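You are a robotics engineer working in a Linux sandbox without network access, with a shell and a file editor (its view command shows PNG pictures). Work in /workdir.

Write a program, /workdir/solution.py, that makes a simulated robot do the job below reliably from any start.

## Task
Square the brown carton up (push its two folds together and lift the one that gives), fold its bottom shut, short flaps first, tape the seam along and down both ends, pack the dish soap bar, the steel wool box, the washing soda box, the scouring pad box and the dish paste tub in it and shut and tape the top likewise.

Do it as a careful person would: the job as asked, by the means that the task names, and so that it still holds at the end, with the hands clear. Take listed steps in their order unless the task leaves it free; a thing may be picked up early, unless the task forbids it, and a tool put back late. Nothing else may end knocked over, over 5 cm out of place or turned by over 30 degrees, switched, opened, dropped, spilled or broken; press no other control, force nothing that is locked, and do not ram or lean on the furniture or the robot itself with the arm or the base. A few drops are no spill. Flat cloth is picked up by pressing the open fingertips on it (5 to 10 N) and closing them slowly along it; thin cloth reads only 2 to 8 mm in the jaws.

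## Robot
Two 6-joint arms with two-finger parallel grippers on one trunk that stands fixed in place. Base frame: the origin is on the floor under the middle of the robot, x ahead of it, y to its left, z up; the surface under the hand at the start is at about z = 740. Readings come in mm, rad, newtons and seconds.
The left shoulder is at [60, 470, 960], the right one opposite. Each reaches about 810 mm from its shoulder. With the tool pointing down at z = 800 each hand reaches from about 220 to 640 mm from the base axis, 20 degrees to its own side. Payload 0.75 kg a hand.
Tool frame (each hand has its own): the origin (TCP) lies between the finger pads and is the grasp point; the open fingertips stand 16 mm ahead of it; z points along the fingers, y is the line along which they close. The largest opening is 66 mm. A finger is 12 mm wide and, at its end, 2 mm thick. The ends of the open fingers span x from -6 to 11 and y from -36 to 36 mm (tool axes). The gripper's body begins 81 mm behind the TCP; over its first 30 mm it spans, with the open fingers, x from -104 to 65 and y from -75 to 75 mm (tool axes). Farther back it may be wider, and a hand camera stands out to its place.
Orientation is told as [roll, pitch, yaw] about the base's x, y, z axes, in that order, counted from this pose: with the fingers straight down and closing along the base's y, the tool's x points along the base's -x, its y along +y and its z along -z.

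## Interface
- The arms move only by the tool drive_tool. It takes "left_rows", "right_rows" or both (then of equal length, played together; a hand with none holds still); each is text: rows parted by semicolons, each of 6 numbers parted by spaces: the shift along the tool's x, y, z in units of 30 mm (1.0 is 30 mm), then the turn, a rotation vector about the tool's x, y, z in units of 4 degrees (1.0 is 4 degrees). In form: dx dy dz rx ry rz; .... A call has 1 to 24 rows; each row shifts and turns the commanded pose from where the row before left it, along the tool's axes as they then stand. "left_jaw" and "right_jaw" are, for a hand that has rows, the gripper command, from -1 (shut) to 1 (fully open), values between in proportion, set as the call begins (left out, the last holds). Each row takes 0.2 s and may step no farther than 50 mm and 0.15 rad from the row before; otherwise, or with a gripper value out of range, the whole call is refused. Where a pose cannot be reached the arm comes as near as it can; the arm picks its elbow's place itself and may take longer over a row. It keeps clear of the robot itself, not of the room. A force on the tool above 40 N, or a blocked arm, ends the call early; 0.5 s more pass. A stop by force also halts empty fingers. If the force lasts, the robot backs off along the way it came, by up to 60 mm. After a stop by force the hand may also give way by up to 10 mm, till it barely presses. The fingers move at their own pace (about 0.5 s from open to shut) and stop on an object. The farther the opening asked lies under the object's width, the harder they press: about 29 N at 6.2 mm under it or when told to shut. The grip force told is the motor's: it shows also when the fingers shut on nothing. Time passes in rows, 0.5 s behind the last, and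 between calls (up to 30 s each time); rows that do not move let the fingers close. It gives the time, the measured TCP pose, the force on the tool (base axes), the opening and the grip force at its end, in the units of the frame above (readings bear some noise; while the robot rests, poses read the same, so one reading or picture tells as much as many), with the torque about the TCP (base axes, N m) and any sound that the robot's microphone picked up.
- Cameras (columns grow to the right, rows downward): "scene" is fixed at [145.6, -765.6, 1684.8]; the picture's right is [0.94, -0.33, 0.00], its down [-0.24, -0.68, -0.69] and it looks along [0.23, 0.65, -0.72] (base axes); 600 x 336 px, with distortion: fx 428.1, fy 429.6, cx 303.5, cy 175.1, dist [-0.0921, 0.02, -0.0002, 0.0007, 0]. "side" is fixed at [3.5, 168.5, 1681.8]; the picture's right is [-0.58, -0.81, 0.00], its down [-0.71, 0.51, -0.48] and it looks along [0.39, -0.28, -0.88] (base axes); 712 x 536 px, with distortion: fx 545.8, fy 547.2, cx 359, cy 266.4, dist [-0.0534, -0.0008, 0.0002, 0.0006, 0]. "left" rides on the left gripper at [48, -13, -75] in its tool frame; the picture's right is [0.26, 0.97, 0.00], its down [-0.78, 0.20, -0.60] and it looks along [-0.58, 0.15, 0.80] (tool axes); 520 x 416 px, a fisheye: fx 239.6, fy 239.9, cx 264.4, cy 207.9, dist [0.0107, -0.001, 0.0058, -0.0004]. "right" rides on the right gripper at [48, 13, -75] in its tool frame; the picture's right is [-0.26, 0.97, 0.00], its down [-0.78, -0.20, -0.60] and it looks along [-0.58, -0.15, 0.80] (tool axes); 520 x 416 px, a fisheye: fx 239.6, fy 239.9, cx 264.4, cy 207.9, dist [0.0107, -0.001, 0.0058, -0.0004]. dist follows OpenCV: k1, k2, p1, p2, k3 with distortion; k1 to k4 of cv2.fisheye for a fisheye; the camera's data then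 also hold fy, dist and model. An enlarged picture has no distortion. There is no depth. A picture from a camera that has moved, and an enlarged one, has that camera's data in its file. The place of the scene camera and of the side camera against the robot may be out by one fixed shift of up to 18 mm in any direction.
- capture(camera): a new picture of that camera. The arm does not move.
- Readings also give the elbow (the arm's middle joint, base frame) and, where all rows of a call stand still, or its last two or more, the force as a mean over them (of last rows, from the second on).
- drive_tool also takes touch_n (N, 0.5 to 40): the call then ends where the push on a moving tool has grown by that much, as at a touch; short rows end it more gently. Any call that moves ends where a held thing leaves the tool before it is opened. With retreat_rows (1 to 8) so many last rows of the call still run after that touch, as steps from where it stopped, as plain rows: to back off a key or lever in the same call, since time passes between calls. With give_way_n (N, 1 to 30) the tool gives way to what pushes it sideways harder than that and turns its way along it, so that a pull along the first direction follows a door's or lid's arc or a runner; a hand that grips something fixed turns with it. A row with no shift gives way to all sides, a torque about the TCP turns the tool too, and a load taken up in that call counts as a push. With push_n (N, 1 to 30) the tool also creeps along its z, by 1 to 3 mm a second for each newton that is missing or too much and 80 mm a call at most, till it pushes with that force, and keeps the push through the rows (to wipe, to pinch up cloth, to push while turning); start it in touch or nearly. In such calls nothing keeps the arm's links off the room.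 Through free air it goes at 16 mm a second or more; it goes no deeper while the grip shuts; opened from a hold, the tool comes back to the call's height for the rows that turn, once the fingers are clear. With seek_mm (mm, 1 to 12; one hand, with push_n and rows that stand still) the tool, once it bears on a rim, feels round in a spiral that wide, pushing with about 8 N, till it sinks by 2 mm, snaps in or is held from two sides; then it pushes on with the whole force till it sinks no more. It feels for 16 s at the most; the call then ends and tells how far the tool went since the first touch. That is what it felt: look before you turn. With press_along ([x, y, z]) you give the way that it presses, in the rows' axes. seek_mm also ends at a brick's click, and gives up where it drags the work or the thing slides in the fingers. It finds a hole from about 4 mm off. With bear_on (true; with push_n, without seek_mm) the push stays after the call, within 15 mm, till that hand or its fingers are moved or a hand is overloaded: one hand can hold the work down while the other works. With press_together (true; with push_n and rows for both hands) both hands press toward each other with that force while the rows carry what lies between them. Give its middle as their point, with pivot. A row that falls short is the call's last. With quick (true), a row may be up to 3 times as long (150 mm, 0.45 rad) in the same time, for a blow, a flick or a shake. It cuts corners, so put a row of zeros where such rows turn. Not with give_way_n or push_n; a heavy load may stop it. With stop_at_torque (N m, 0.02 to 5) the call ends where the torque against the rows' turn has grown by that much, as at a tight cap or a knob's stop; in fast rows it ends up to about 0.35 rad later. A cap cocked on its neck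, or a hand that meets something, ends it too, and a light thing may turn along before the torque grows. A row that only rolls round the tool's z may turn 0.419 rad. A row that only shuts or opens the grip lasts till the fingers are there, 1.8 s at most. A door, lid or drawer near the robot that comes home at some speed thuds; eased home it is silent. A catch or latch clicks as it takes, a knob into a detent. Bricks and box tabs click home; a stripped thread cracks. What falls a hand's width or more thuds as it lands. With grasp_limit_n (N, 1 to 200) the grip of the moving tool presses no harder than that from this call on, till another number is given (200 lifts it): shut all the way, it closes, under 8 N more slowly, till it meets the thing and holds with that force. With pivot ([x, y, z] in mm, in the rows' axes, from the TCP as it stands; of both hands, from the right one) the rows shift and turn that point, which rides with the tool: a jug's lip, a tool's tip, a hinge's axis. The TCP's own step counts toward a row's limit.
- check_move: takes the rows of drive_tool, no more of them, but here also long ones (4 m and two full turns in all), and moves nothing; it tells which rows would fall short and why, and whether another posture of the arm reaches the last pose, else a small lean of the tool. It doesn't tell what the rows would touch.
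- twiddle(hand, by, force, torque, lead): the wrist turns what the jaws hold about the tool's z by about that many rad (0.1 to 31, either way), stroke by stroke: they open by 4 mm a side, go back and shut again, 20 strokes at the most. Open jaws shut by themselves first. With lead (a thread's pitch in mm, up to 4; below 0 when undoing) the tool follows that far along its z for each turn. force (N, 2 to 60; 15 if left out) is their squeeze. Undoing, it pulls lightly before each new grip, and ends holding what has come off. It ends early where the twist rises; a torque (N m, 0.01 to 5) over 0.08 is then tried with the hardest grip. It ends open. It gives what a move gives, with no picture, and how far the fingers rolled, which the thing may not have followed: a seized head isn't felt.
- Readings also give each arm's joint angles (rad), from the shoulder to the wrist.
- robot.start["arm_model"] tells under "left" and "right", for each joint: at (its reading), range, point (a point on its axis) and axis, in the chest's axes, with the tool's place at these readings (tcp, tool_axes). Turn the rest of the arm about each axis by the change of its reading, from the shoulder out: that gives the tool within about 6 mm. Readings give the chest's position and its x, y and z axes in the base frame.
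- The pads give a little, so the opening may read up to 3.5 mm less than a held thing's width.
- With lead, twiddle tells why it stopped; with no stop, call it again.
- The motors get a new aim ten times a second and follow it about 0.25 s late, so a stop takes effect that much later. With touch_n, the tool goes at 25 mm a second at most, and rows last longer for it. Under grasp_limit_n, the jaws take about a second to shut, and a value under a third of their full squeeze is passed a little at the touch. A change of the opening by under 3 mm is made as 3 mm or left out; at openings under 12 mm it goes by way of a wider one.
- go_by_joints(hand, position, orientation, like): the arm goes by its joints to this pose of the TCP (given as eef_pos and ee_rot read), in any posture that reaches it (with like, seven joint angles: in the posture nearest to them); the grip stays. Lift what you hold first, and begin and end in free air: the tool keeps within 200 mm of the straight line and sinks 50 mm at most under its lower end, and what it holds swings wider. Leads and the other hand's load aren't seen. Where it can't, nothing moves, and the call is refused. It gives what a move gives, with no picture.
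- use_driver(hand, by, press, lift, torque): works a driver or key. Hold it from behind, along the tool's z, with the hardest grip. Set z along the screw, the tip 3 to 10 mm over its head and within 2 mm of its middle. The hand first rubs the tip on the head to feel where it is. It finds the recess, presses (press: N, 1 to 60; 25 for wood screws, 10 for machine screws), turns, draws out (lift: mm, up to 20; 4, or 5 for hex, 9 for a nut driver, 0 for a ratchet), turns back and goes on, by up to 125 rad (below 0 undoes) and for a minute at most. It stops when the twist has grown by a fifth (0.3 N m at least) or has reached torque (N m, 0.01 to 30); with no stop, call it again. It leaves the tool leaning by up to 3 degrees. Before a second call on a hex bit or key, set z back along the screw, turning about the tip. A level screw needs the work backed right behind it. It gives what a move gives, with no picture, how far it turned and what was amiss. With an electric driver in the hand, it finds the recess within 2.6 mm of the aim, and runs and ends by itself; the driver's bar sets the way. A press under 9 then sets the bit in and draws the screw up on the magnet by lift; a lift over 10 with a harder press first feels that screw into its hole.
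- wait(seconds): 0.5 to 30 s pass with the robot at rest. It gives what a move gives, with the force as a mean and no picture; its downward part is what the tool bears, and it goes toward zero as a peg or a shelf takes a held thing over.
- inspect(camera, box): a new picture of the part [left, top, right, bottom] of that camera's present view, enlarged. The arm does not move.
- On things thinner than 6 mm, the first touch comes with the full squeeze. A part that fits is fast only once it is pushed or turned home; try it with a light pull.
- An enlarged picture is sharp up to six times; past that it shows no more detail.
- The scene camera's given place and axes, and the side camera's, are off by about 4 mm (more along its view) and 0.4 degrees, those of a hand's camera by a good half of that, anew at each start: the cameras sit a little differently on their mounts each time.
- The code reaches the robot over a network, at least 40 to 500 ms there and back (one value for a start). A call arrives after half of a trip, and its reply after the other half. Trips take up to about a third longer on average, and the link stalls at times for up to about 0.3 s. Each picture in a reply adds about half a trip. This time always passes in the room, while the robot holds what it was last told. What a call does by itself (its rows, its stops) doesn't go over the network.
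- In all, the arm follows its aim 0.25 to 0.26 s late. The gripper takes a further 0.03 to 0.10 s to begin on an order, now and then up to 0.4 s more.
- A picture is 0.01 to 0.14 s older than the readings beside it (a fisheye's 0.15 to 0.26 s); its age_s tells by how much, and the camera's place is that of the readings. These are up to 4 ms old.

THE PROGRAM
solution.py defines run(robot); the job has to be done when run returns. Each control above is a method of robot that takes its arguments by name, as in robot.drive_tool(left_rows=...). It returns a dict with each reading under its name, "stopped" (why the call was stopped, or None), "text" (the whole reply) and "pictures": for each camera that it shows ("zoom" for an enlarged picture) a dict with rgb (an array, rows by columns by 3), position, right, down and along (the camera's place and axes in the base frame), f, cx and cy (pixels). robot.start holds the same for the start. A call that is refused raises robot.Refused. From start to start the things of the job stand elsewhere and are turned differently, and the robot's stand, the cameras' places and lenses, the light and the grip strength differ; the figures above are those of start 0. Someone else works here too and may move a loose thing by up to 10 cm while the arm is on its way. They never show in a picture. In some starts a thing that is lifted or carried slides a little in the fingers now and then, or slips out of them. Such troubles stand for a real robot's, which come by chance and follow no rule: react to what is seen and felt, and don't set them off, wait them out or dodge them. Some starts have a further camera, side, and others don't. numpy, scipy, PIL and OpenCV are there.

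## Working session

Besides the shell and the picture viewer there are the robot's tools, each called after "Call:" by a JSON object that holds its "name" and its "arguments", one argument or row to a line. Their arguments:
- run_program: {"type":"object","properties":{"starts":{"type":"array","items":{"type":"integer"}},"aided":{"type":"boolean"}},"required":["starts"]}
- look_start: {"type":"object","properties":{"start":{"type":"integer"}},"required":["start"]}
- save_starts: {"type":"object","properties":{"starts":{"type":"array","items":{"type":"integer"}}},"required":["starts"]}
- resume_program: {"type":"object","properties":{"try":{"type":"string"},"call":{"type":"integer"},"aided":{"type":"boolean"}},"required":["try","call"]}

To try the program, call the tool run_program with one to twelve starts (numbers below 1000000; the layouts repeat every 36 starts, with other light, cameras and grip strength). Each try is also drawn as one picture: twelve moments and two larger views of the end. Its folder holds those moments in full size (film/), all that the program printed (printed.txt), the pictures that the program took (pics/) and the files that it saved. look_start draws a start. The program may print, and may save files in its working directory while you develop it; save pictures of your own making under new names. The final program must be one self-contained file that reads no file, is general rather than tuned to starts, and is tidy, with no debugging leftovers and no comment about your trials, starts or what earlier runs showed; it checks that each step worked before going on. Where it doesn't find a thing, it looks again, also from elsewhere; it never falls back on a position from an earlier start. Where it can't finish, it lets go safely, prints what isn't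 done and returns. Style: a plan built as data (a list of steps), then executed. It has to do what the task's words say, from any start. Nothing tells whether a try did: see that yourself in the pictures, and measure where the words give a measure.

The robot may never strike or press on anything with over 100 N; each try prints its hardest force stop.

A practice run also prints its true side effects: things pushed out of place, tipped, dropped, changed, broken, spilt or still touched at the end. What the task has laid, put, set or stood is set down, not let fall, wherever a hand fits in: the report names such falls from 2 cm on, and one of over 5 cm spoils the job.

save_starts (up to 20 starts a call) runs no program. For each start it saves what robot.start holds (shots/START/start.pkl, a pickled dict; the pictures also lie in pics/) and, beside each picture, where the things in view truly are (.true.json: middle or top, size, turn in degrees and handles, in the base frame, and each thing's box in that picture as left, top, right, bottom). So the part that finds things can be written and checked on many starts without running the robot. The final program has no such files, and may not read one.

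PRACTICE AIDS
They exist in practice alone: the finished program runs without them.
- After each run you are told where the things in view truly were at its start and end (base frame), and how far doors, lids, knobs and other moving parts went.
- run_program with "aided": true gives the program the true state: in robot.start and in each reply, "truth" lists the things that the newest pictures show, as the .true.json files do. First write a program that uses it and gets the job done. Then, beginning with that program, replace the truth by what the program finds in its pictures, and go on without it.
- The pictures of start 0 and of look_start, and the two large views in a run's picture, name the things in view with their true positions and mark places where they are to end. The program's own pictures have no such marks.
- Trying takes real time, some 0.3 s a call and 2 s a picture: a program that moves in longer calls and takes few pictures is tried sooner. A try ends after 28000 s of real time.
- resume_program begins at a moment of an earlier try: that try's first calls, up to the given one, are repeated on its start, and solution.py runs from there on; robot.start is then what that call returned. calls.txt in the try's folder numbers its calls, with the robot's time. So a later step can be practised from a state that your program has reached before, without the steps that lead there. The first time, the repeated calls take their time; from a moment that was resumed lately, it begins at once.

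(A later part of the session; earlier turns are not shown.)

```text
truly, at the end (base frame, mm): brown carton middle [390.0, 67.0, 792.0], turned -44.0 degrees; dish soap bar middle [317.0, 58.0, 762.0], turned -134.0 degrees; brown carton inside top [340.0, 15.0, 748.0], turned -44.0 degrees; steel wool box middle [410.0, -22.0, 805.0], turned -132.0 degrees; washing soda box middle [360.0, 31.0, 761.0], turned -133.0 degrees; scouring pad box middle [399.0, -19.0, 766.0], turned -133.0 degrees; dish paste tub middle [365.0, 36.0, 798.0], turned 34.0 degrees; brown carton right top flap middle [388.0, -34.0, 839.0], turned to 90.0 degrees (shut 90.0, open 0.0); brown carton back top flap middle [319.0, -15.0, 843.0], turned to 90.1 degrees (shut 90.0, open 0.0); brown carton left top flap middle [295.0, 60.0, 839.0], turned to 90.0 degrees (shut 90.0, open 0.0); brown carton front top flap middle [365.0, 41.0, 843.0], turned to 90.3 degrees (shut 90.0, open 0.0); brown carton right wall middle [415.0, -58.0, 792.0], turned to 87.3 degrees (shut 90.0, open 0.0); brown carton back wall middle [294.0, -41.0, 792.0], turned to 92.7 degrees (shut 90.0, open 0.0); brown carton left wall middle [269.0, 84.0, 792.0], turned to 87.3 degrees (shut 90.0, open 0.0); folded blue t-shirt middle [411.0, -424.0, 770.0], turned -89.0 degrees; brown carton back bottom flap middle [319.0, -15.0, 742.0], turned to 90.0 degrees (shut 90.0, open 0.0)
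truly, parts that move: brown carton left bottom flap turns from 90 (shut) to 0 (open) degrees: 0 at the start, 0 to 147.5 on the way, 89.7 at the end; brown carton front bottom flap turns from 90 (shut) to 0 (open) degrees: 0 at the start, 0 to 90.4 on the way, 90 at the end; brown carton right bottom flap turns from 90 (shut) to 0 (open) degrees: -0 at the start, -0 to 147.5 on the way, 89.7 at the end; brown carton left wall turns from 90 (shut) to 0 (open) degrees: 2 at the start, 2 to 135 on the way, 87.3 at the end; brown carton back bottom flap turns from 90 (shut) to 0 (open) degrees: 0 at the start, -8.4 to 90.4 on the way, 90 at the end; brown carton back wall turns from 90 (shut) to 0 (open) degrees: 178 at the start, 45 to 178 on the way, 92.7 at the end; brown carton left top flap turns from 90 (shut) to 0 (open) degrees: 0 at the start, 0 to 147.6 on the way, 90 at the end; brown carton front top flap turns from 90 (shut) to 0 (open) degrees: 0 at the start, -1.3 to 90.4 on the way, 90.3 at the end
The carton is packed and taped.

start 2205: the program ran to its end; ended at 1386 s after 628 calls; force stops 1, the hardest at 40 N; side effects: none; picture: runs/080_start2205/film.png
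truly, at the start (base frame, mm): brown carton middle [391.0, 25.0, 742.0], turned -97.0 degrees; dish soap bar middle [300.0, -273.0, 755.0], turned -92.0 degrees; brown carton inside top [347.0, 30.0, 813.0], turned -97.0 degrees; steel wool box middle [392.0, -272.0, 760.0], turned -70.0 degrees; washing soda box middle [615.0, -294.0, 758.0], turned 95.0 degrees; scouring pad box middle [541.0, -250.0, 759.0], turned -98.0 degrees; dish paste tub middle [689.0, -299.0, 759.0], turned -2.0 degrees; brown carton left bottom flap middle [313.0, 65.0, 748.0], turned to 0.0 degrees (shut 90.0, open 0.0); brown carton front bottom flap middle [305.0, 36.0, 742.0], turned to 0.0 degrees (shut 90.0, open 0.0); brown carton left wall middle [395.0, 54.0, 748.0], turned to 2.0 degrees (shut 90.0, open 0.0); folded blue t-shirt middle [411.0, -474.0, 770.0], turned -89.0 degrees; folded cream t-shirt middle [417.0, -469.0, 750.0], turned -91.0 degrees; brown carton back bottom flap middle [287.0, -103.0, 751.0], turned to 0.0 degrees (shut 90.0, open 0.0); brown carton left top flap middle [477.0, 44.0, 748.0], turned to 0.0 degrees (shut 90.0, open 0.0); brown carton right wall middle [369.0, -144.0, 744.0], turned to 2.0 degrees (shut 90.0, open 0.0); brown carton back wall middle [373.0, -114.0, 751.0], turned to 178.0 degrees (shut 90.0, open 0.0)
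truly, at the end (base frame, mm): brown carton middle [392.0, 67.0, 792.0], turned -44.0 degrees; dish soap bar middle [317.0, 58.0, 762.0], turned -133.0 degrees; brown carton inside top [342.0, 16.0, 748.0], turned -44.0 degrees; steel wool box middle [409.0, -26.0, 805.0], turned -132.0 degrees; washing soda box middle [362.0, 30.0, 761.0], turned 46.0 degrees; scouring pad box middle [398.0, -22.0, 766.0], turned -135.0 degrees; dish paste tub middle [365.0, 30.0, 798.0], turned 29.0 degrees; brown carton right top flap middle [390.0, -34.0, 839.0], turned to 90.0 degrees (shut 90.0, open 0.0); brown carton back top flap middle [321.0, -15.0, 843.0], turned to 90.1 degrees (shut 90.0, open 0.0); brown carton left top flap middle [298.0, 61.0, 839.0], turned to 90.0 degrees (shut 90.0, open 0.0); brown carton front top flap middle [367.0, 41.0, 843.0], turned to 90.3 degrees (shut 90.0, open 0.0); brown carton right wall middle [417.0, -58.0, 792.0], turned to 87.3 degrees (shut 90.0, open 0.0); brown carton back wall middle [296.0, -40.0, 792.0], turned to 92.7 degrees (shut 90.0, open 0.0); brown carton left wall middle [271.0, 85.0, 792.0], turned to 87.3 degrees (shut 90.0, open 0.0); brown carton back bottom flap middle [321.0, -15.0, 742.0], turned to 90.0 degrees (shut 90.0, open 0.0); brown carton left bottom flap middle [298.0, 61.0, 745.0], turned to 89.7 degrees (shut 90.0, open 0.0)
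truly, parts that move: brown carton left bottom flap turns from 90 (shut) to 0 (open) degrees: 0 at the start, -0.1 to 147.9 on the way, 89.7 at the end; brown carton front bottom flap turns from 90 (shut) to 0 (open) degrees: 0 at the start, 0 to 90.4 on the way, 90 at the end; brown carton left wall turns from 90 (shut) to 0 (open) degrees: 2 at the start, 2 to 135 on the way, 87.3 at the end; brown carton back bottom flap turns from 90 (shut) to 0 (open) degrees: 0 at the start, -6.5 to 90.4 on the way, 90 at the end; brown carton left top flap turns from 90 (shut) to 0 (open) degrees: 0 at the start, -0.1 to 147.3 on the way, 90 at the end; brown carton right wall turns from 90 (shut) to 0 (open) degrees: 2 at the start, 2 to 135 on the way, 87.3 at the end; brown carton back wall turns from 90 (shut) to 0 (open) degrees: 178 at the start, 45 to 178 on the way, 92.7 at the end; brown carton right bottom flap turns from 90 (shut) to 0 (open) degrees: -0 at the start, -0 to 147.3 on the way, 89.7 at the end
The carton is packed and taped.

start 2244: the program ran to its end; ended at 1174 s after 563 calls; force stops 0; side effects: none; picture: runs/080_start2244/film.png
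truly, at the start (base frame, mm): brown carton middle [424.0, 135.0, 742.0], turned -99.0 degrees; dish soap bar middle [334.0, -181.0, 755.0], turned -87.0 degrees; brown carton inside top [380.0, 143.0, 813.0], turned -99.0 degrees; steel wool box middle [425.0, -174.0, 760.0], turned -78.0 degrees; washing soda box middle [506.0, -178.0, 758.0], turned -106.0 degrees; scouring pad box middle [596.0, -193.0, 759.0], turned -105.0 degrees; dish paste tub middle [690.0, -268.0, 759.0], turned -3.0 degrees; brown carton left bottom flap middle [347.0, 178.0, 748.0], turned to 0.0 degrees (shut 90.0, open 0.0); brown carton front bottom flap middle [338.0, 149.0, 742.0], turned to 0.0 degrees (shut 90.0, open 0.0); brown carton back bottom flap middle [316.0, 11.0, 751.0], turned to 0.0 degrees (shut 90.0, open 0.0); brown carton left wall middle [429.0, 165.0, 748.0], turned to 2.0 degrees (shut 90.0, open 0.0); brown carton back wall middle [401.0, -3.0, 751.0], turned to 178.0 degrees (shut 90.0, open 0.0); brown carton right bottom flap middle [315.0, -19.0, 744.0], turned to -0.0 degrees (shut 90.0, open 0.0); brown carton right wall middle [397.0, -33.0, 744.0], turned to 2.0 degrees (shut 90.0, open 0.0); brown carton left top flap middle [510.0, 152.0, 748.0], turned to 0.0 degrees (shut 90.0, open 0.0); brown carton front top flap middle [509.0, 122.0, 742.0], turned to 0.0 degrees (shut 90.0, open 0.0)
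truly, at the end (base frame, mm): brown carton middle [390.0, 69.0, 792.0], turned -43.0 degrees; dish soap bar middle [313.0, 65.0, 762.0], turned -130.0 degrees; brown carton inside top [341.0, 17.0, 748.0], turned -43.0 degrees; steel wool box middle [408.0, -22.0, 805.0], turned -133.0 degrees; washing soda box middle [362.0, 32.0, 761.0], turned -134.0 degrees; scouring pad box middle [399.0, -19.0, 766.0], turned -131.0 degrees; dish paste tub middle [363.0, 34.0, 798.0], turned 31.0 degrees; brown carton right top flap middle [390.0, -32.0, 839.0], turned to 90.0 degrees (shut 90.0, open 0.0); brown carton back top flap middle [321.0, -14.0, 843.0], turned to 90.1 degrees (shut 90.0, open 0.0); brown carton left top flap middle [296.0, 61.0, 839.0], turned to 90.0 degrees (shut 90.0, open 0.0); brown carton front top flap middle [366.0, 43.0, 843.0], turned to 90.3 degrees (shut 90.0, open 0.0); brown carton back wall middle [296.0, -40.0, 792.0], turned to 92.7 degrees (shut 90.0, open 0.0); brown carton right wall middle [417.0, -55.0, 792.0], turned to 87.3 degrees (shut 90.0, open 0.0); brown carton left wall middle [269.0, 84.0, 792.0], turned to 87.3 degrees (shut 90.0, open 0.0); folded blue t-shirt middle [461.0, -374.0, 770.0], turned -89.0 degrees; brown carton right bottom flap middle [390.0, -32.0, 745.0], turned to 89.7 degrees (shut 90.0, open 0.0)
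truly, parts that move: brown carton left bottom flap turns from 90 (shut) to 0 (open) degrees: 0 at the start, 0 to 146.7 on the way, 89.7 at the end; brown carton front bottom flap turns from 90 (shut) to 0 (open) degrees: 0 at the start, -1.5 to 90.4 on the way, 90 at the end; brown carton back bottom flap turns from 90 (shut) to 0 (open) degrees: 0 at the start, -7.3 to 90.4 on the way, 90 at the end; brown carton left wall turns from 90 (shut) to 0 (open) degrees: 2 at the start, 2 to 135 on the way, 87.3 at the end; brown carton back wall turns from 90 (shut) to 0 (open) degrees: 178 at the start, 45 to 178 on the way, 92.7 at the end; brown carton right bottom flap turns from 90 (shut) to 0 (open) degrees: -0 at the start, -0 to 147.2 on the way, 89.7 at the end; brown carton right wall turns from 90 (shut) to 0 (open) degrees: 2 at the start, 2 to 135 on the way, 87.3 at the end; brown carton left top flap turns from 90 (shut) to 0 (open) degrees: 0 at the start, 0 to 147.3 on the way, 90 at the end
The carton is packed and taped.

start 2283: the program ran to its end; ended at 1296 s after 577 calls; force stops 0; side effects: none; picture: runs/080_start2283/film.png
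truly, at the start (base frame, mm): dish soap bar middle [302.0, -247.0, 755.0], turned -91.0 degrees; brown carton inside top [405.0, 171.0, 813.0], turned -78.0 degrees; steel wool box middle [395.0, -116.0, 760.0], turned -85.0 degrees; washing soda box middle [503.0, -111.0, 758.0], turned -88.0 degrees; scouring pad box middle [579.0, -131.0, 759.0], turned -95.0 degrees; dish paste tub middle [665.0, -203.0, 759.0], turned 176.0 degrees; brown carton left bottom flap middle [362.0, 193.0, 748.0], turned to 0.0 degrees (shut 90.0, open 0.0); brown carton front bottom flap middle [364.0, 162.0, 742.0], turned to 0.0 degrees (shut 90.0, open 0.0); brown carton left wall middle [442.0, 209.0, 748.0], turned to 2.0 degrees (shut 90.0, open 0.0); brown carton back bottom flap middle [393.0, 25.0, 751.0], turned to 0.0 degrees (shut 90.0, open 0.0); brown carton left top flap middle [523.0, 226.0, 748.0], turned to 0.0 degrees (shut 90.0, open 0.0); brown carton back wall middle [477.0, 43.0, 751.0], turned to 178.0 degrees (shut 90.0, open 0.0); brown carton front top flap middle [533.0, 198.0, 742.0], turned to 0.0 degrees (shut 90.0, open 0.0); brown carton right wall middle [483.0, 13.0, 744.0], turned to 2.0 degrees (shut 90.0, open 0.0); brown carton back top flap middle [562.0, 61.0, 751.0], turned to 0.0 degrees (shut 90.0, open 0.0); purple t-shirt middle [537.0, -555.0, 762.0], its own corners (two of the hem, then the upper outer ends) [[504.0, -575.0, 746.0], [485.0, -564.0, 742.0], [557.0, -608.0, 743.0], [466.0, -507.0, 741.0]], the middle of its top edge [580.0, -538.0, 744.0], 25% lying open
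truly, at the end (base frame, mm): brown carton middle [395.0, 66.0, 792.0], turned -43.0 degrees; brown carton inside top [346.0, 13.0, 748.0], turned -43.0 degrees; steel wool box middle [415.0, -26.0, 805.0], turned -130.0 degrees; washing soda box middle [370.0, 28.0, 761.0], turned -134.0 degrees; scouring pad box middle [409.0, -24.0, 766.0], turned -132.0 degrees; dish paste tub middle [367.0, 29.0, 798.0], turned -161.0 degrees; brown carton right top flap middle [395.0, -35.0, 839.0], turned to 90.0 degrees (shut 90.0, open 0.0); brown carton back top flap middle [326.0, -17.0, 843.0], turned to 90.1 degrees (shut 90.0, open 0.0); brown carton left top flap middle [300.0, 57.0, 839.0], turned to 90.0 degrees (shut 90.0, open 0.0); brown carton back wall middle [301.0, -44.0, 792.0], turned to 92.7 degrees (shut 90.0, open 0.0); brown carton front top flap middle [370.0, 40.0, 843.0], turned to 90.3 degrees (shut 90.0, open 0.0); brown carton right wall middle [422.0, -58.0, 792.0], turned to 87.3 degrees (shut 90.0, open 0.0); brown carton left wall middle [273.0, 80.0, 792.0], turned to 87.3 degrees (shut 90.0, open 0.0); folded blue t-shirt middle [461.0, -324.0, 770.0], turned -89.0 degrees; folded cream t-shirt middle [467.0, -319.0, 750.0], turned -91.0 degrees; brown carton back bottom flap middle [326.0, -18.0, 742.0], turned to 90.0 degrees (shut 90.0, open 0.0)
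truly, parts that move: brown carton left bottom flap turns from 90 (shut) to 0 (open) degrees: 0 at the start, 0 to 147 on the way, 89.7 at the end; brown carton front bottom flap turns from 90 (shut) to 0 (open) degrees: 0 at the start, -1.5 to 90.4 on the way, 90 at the end; brown carton left wall turns from 90 (shut) to 0 (open) degrees: 2 at the start, 2 to 135 on the way, 87.3 at the end; brown carton back bottom flap turns from 90 (shut) to 0 (open) degrees: 0 at the start, -9.7 to 90.4 on the way, 90 at the end; brown carton left top flap turns from 90 (shut) to 0 (open) degrees: 0 at the start, 0 to 147.1 on the way, 90 at the end; brown carton back wall turns from 90 (shut) to 0 (open) degrees: 178 at the start, 45 to 178 on the way, 92.7 at the end; brown carton front top flap turns from 90 (shut) to 0 (open) degrees: 0 at the start, -1.6 to 90.4 on the way, 90.3 at the end; brown carton right wall turns from 90 (shut) to 0 (open) degrees: 2 at the start, 2 to 135 on the way, 87.3 at the end
The carton is packed and taped.

start 2322: the program ran to its end; ended at 1185 s after 615 calls; force stops 0; side effects: none; picture: runs/080_start2322/film.png
truly, at the start (base frame, mm): brown carton middle [469.0, 131.0, 742.0], turned -96.0 degrees; dish soap bar middle [308.0, -223.0, 755.0], turned 85.0 degrees; brown carton inside top [424.0, 136.0, 813.0], turned -96.0 degrees; steel wool box middle [427.0, -152.0, 760.0], turned -95.0 degrees; washing soda box middle [515.0, -157.0, 758.0], turned -99.0 degrees; scouring pad box middle [658.0, -135.0, 759.0], turned 28.0 degrees; dish paste tub middle [698.0, -248.0, 759.0], turned -108.0 degrees; brown carton front bottom flap middle [383.0, 140.0, 742.0], turned to 0.0 degrees (shut 90.0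, open 0.0); brown carton left bottom flap middle [390.0, 170.0, 748.0], turned to 0.0 degrees (shut 90.0, open 0.0); brown carton back bottom flap middle [369.0, 1.0, 751.0], turned to 0.0 degrees (shut 90.0, open 0.0); brown carton right bottom flap middle [369.0, -29.0, 744.0], turned to -0.0 degrees (shut 90.0, open 0.0); brown carton left wall middle [472.0, 161.0, 748.0], turned to 2.0 degrees (shut 90.0, open 0.0); brown carton back wall middle [454.0, -8.0, 751.0], turned to 178.0 degrees (shut 90.0, open 0.0); purple t-shirt middle [537.0, -555.0, 762.0], its own corners (two of the hem, then the upper outer ends) [[504.0, -575.0, 746.0], [485.0, -564.0, 742.0], [557.0, -608.0, 743.0], [466.0, -507.0, 741.0]], the middle of its top edge [580.0, -538.0, 744.0], 25% lying open; brown carton right wall middle [451.0, -38.0, 744.0], turned to 2.0 degrees (shut 90.0, open 0.0); brown carton left top flap middle [554.0, 153.0, 748.0], turned to 0.0 degrees (shut 90.0, open 0.0)
truly, at the end (base frame, mm): brown carton middle [397.0, 66.0, 792.0], turned -43.0 degrees; dish soap bar middle [324.0, 54.0, 762.0], turned 46.0 degrees; brown carton inside top [348.0, 13.0, 748.0], turned -43.0 degrees; steel wool box middle [419.0, -23.0, 805.0], turned -131.0 degrees; washing soda box middle [368.0, 27.0, 761.0], turned -132.0 degrees; scouring pad box middle [407.0, -22.0, 766.0], turned 49.0 degrees; dish paste tub middle [372.0, 31.0, 798.0], turned -78.0 degrees; brown carton back top flap middle [328.0, -17.0, 843.0], turned to 90.2 degrees (shut 90.0, open 0.0); brown carton right top flap middle [398.0, -35.0, 839.0], turned to 90.0 degrees (shut 90.0, open 0.0); brown carton left top flap middle [303.0, 58.0, 839.0], turned to 90.0 degrees (shut 90.0, open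 0.0); brown carton back wall middle [304.0, -43.0, 792.0], turned to 92.7 degrees (shut 90.0, open 0.0); brown carton front top flap middle [373.0, 40.0, 843.0], turned to 90.3 degrees (shut 90.0, open 0.0); brown carton right wall middle [425.0, -58.0, 792.0], turned to 87.3 degrees (shut 90.0, open 0.0); folded blue t-shirt middle [461.0, -324.0, 770.0], turned -89.0 degrees; brown carton left wall middle [276.0, 81.0, 792.0], turned to 87.3 degrees (shut 90.0, open 0.0); folded cream t-shirt middle [467.0, -319.0, 750.0], turned -91.0 degrees
truly, parts that move: brown carton front bottom flap turns from 90 (shut) to 0 (open) degrees: 0 at the start, -1.7 to 90.4 on the way, 90 at the end; brown carton left bottom flap turns from 90 (shut) to 0 (open) degrees: 0 at the start, 0 to 147.2 on the way, 89.7 at the end; brown carton back bottom flap turns from 90 (shut) to 0 (open) degrees: 0 at the start, -8.1 to 90.4 on the way, 90 at the end; brown carton right bottom flap turns from 90 (shut) to 0 (open) degrees: -0 at the start, -0 to 147.5 on the way, 89.7 at the end; brown carton left wall turns from 90 (shut) to 0 (open) degrees: 2 at the start, 2 to 135 on the way, 87.3 at the end; brown carton back wall turns from 90 (shut) to 0 (open) degrees: 178 at the start, 45 to 178 on the way, 92.7 at the end; brown carton right wall turns from 90 (shut) to 0 (open) degrees: 2 at the start, 2 to 135 on the way, 87.3 at the end; brown carton left top flap turns from 90 (shut) to 0 (open) degrees: 0 at the start, 0 to 147.3 on the way, 90 at the end
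Could not pack the scouring pad box at the right end: a move was stopped: stopped in row 5 (right hand): the held thing left the tool; the commanded pose is now the measured one
The carton is packed and taped.

start 2361: the program ran to its end; ended at 1148 s after 591 calls; force stops 0; side effects: none; picture: runs/080_start2361/film.png
truly, at the start (base frame, mm): dish soap bar middle [289.0, -166.0, 755.0], turned -101.0 degrees; brown carton inside top [328.0, 140.0, 813.0], turned -107.0 degrees; steel wool box middle [377.0, -191.0, 760.0], turned 87.0 degrees; washing soda box middle [460.0, -160.0, 758.0], turned -97.0 degrees; scouring pad box middle [530.0, -174.0, 759.0], turned -92.0 degrees; dish paste tub middle [616.0, -154.0, 759.0], turned -2.0 degrees; brown carton left wall middle [380.0, 156.0, 748.0], turned to 2.0 degrees (shut 90.0, open 0.0); brown carton left bottom flap middle [301.0, 180.0, 748.0], turned to 0.0 degrees (shut 90.0, open 0.0); brown carton front bottom flap middle [288.0, 152.0, 742.0], turned to 0.0 degrees (shut 90.0, open 0.0); brown carton back wall middle [331.0, -6.0, 751.0], turned to 178.0 degrees (shut 90.0, open 0.0); brown carton left top flap middle [459.0, 132.0, 748.0], turned to 0.0 degrees (shut 90.0, open 0.0); brown carton front top flap middle [454.0, 102.0, 742.0], turned to 0.0 degrees (shut 90.0, open 0.0); brown carton back bottom flap middle [248.0, 19.0, 751.0], turned to 0.0 degrees (shut 90.0, open 0.0); brown carton right wall middle [322.0, -36.0, 744.0], turned to 2.0 degrees (shut 90.0, open 0.0); brown carton back top flap middle [413.0, -32.0, 751.0], turned to 0.0 degrees (shut 90.0, open 0.0); folded blue t-shirt middle [411.0, -374.0, 770.0], turned -89.0 degrees
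truly, at the end (base frame, mm): brown carton middle [402.0, 62.0, 792.0], turned -44.0 degrees; dish soap bar middle [324.0, 59.0, 762.0], turned -133.0 degrees; brown carton inside top [352.0, 11.0, 748.0], turned -44.0 degrees; steel wool box middle [423.0, -27.0, 805.0], turned 49.0 degrees; washing soda box middle [373.0, 27.0, 761.0], turned -133.0 degrees; scouring pad box middle [410.0, -24.0, 766.0], turned -132.0 degrees; dish paste tub middle [375.0, 23.0, 798.0], turned 14.0 degrees; brown carton right top flap middle [401.0, -38.0, 839.0], turned to 90.0 degrees (shut 90.0, open 0.0); brown carton back top flap middle [332.0, -20.0, 843.0], turned to 90.2 degrees (shut 90.0, open 0.0); brown carton left top flap middle [308.0, 56.0, 839.0], turned to 90.0 degrees (shut 90.0, open 0.0); brown carton front top flap middle [377.0, 37.0, 843.0], turned to 90.3 degrees (shut 90.0, open 0.0); brown carton right wall middle [428.0, -62.0, 792.0], turned to 87.3 degrees (shut 90.0, open 0.0); brown carton back wall middle [307.0, -45.0, 792.0], turned to 92.7 degrees (shut 90.0, open 0.0); brown carton left wall middle [281.0, 79.0, 792.0], turned to 87.3 degrees (shut 90.0, open 0.0); folded blue t-shirt middle [411.0, -374.0, 770.0], turned -89.0 degrees; folded cream t-shirt middle [417.0, -369.0, 750.0], turned -91.0 degrees
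truly, parts that move: brown carton left wall turns from 90 (shut) to 0 (open) degrees: 2 at the start, 2 to 135 on the way, 87.3 at the end; brown carton left bottom flap turns from 90 (shut) to 0 (open) degrees: 0 at the start, 0 to 147.7 on the way, 89.7 at the end; brown carton front bottom flap turns from 90 (shut) to 0 (open) degrees: 0 at the start, -0.3 to 90.4 on the way, 90 at the end; brown carton back wall turns from 90 (shut) to 0 (open) degrees: 178 at the start, 45 to 178 on the way, 92.7 at the end; brown carton left top flap turns from 90 (shut) to 0 (open) degrees: 0 at the start, 0 to 147.6 on the way, 90 at the end; brown carton front top flap turns from 90 (shut) to 0 (open) degrees: 0 at the start, -1.2 to 90.4 on the way, 90.3 at the end; brown carton back bottom flap turns from 90 (shut) to 0 (open) degrees: 0 at the start, -10 to 90.4 on the way, 90 at the end; brown carton right wall turns from 90 (shut) to 0 (open) degrees: 2 at the start, 2 to 135 on the way, 87.3 at the end
The carton is packed and taped.

start 2401: the program ran to its end; ended at 489 s after 227 calls; force stops 0; side effects: none; picture: runs/080_start2401/film.png
truly, at the start (base frame, mm): brown carton middle [430.0, 168.0, 742.0], turned -97.0 degrees; dish soap bar middle [298.0, -137.0, 755.0], turned -76.0 degrees; brown carton inside top [386.0, 174.0, 813.0], turned -97.0 degrees; steel wool box middle [694.0, -255.0, 760.0], turned -24.0 degrees; washing soda box middle [416.0, -150.0, 758.0], turned -61.0 degrees; scouring pad box middle [560.0, -133.0, 759.0], turned -94.0 degrees; dish paste tub middle [647.0, -142.0, 759.0], turned 173.0 degrees; brown carton left bottom flap middle [353.0, 209.0, 748.0], turned to 0.0 degrees (shut 90.0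, open 0.0); brown carton front bottom flap middle [345.0, 179.0, 742.0], turned to 0.0 degrees (shut 90.0, open 0.0); brown carton back bottom flap middle [327.0, 41.0, 751.0], turned to 0.0 degrees (shut 90.0, open 0.0); brown carton left wall middle [434.0, 198.0, 748.0], turned to 2.0 degrees (shut 90.0, open 0.0); brown carton back wall middle [412.0, 29.0, 751.0], turned to 178.0 degrees (shut 90.0, open 0.0); brown carton right wall middle [408.0, -1.0, 744.0], turned to 2.0 degrees (shut 90.0, open 0.0); brown carton left top flap middle [516.0, 187.0, 748.0], turned to 0.0 degrees (shut 90.0, open 0.0); brown carton front top flap middle [516.0, 157.0, 742.0], turned to 0.0 degrees (shut 90.0, open 0.0); brown carton back top flap middle [498.0, 18.0, 751.0], turned to 0.0 degrees (shut 90.0, open 0.0)
truly, at the end (base frame, mm): brown carton middle [196.0, 22.0, 857.0], turned -100.0 degrees; dish soap bar middle [588.0, -371.0, 755.0], turned -148.0 degrees; brown carton inside top [265.0, 9.0, 904.0], turned -100.0 degrees; steel wool box middle [694.0, -255.0, 760.0], turned -24.0 degrees; washing soda box middle [581.0, -286.0, 758.0], turned -142.0 degrees; scouring pad box middle [562.0, -209.0, 759.0], turned -172.0 degrees; dish paste tub middle [647.0, -142.0, 759.0], turned 173.0 degrees; brown carton back bottom flap middle [341.0, -12.0, 947.0], turned to -13.2 degrees (shut 90.0, open 0.0); brown carton right bottom flap middle [254.0, -59.0, 906.0], turned to 88.7 degrees (shut 90.0, open 0.0); brown carton right wall middle [248.0, -94.0, 858.0], turned to 87.2 degrees (shut 90.0, open 0.0); brown carton left bottom flap middle [274.0, 71.0, 907.0], turned to 88.5 degrees (shut 90.0, open 0.0); brown carton left wall middle [284.0, 106.0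, 860.0], turned to 87.2 degrees (shut 90.0, open 0.0); brown carton back wall middle [336.0, -10.0, 862.0], turned to 92.8 degrees (shut 90.0, open 0.0); brown carton front bottom flap middle [192.0, 22.0, 943.0], turned to -1.3 degrees (shut 90.0, open 0.0); brown carton right top flap middle [251.0, -93.0, 776.0], turned to 1.3 degrees (shut 90.0, open 0.0); folded blue t-shirt middle [411.0, -324.0, 770.0], turned -89.0 degrees
truly, parts that move: brown carton left bottom flap turns from 90 (shut) to 0 (open) degrees: 0 at the start, 0 to 146.8 on the way, 88.5 at the end; brown carton front bottom flap turns from 90 (shut) to 0 (open) degrees: 0 at the start, -1.5 to 0.3 on the way, -1.3 at the end; brown carton back bottom flap turns from 90 (shut) to 0 (open) degrees: 0 at the start, -17.2 to 0.4 on the way, -13.2 at the end; brown carton left wall turns from 90 (shut) to 0 (open) degrees: 2 at the start, 2 to 135 on the way, 87.2 at the end; brown carton back wall turns from 90 (shut) to 0 (open) degrees: 178 at the start, 45 to 178 on the way, 92.8 at the end; brown carton right wall turns from 90 (shut) to 0 (open) degrees: 2 at the start, 2 to 135 on the way, 87.2 at the end; brown carton left top flap turns from 90 (shut) to 0 (open) degrees: 0 at the start, 0 to 0 on the way, -0 at the end; brown carton front top flap turns from 90 (shut) to 0 (open) degrees: 0 at the start, 0 to 0.7 on the way, 0.7 at the end
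Could not fold the long bottom flaps: the far flap is not in the fingers
Could not fold the long bottom flaps: the standing carton was not found
Could not fold the long bottom flaps: the standing carton was not found
Not done: fold the long bottom flaps; take the tape gun for the bottom; tape the bottom; lay the tape gun down after the bottom; see the bottom taped without gaps; turn the carton over; place it for packing; pack the dish soap bar at the left end; pack the scouring pad box at the right end; pack the washing soda box between them; pack the steel wool box on the scouring pads; pack the dish paste tub on the washing soda; place the carton for closing; fold the short top flaps; lay the tape gun ready for the top; fold the long top flaps; take the tape gun for the top; tape the top; lay the tape gun down after the top; see the top taped without gaps; put the tape gun back
```

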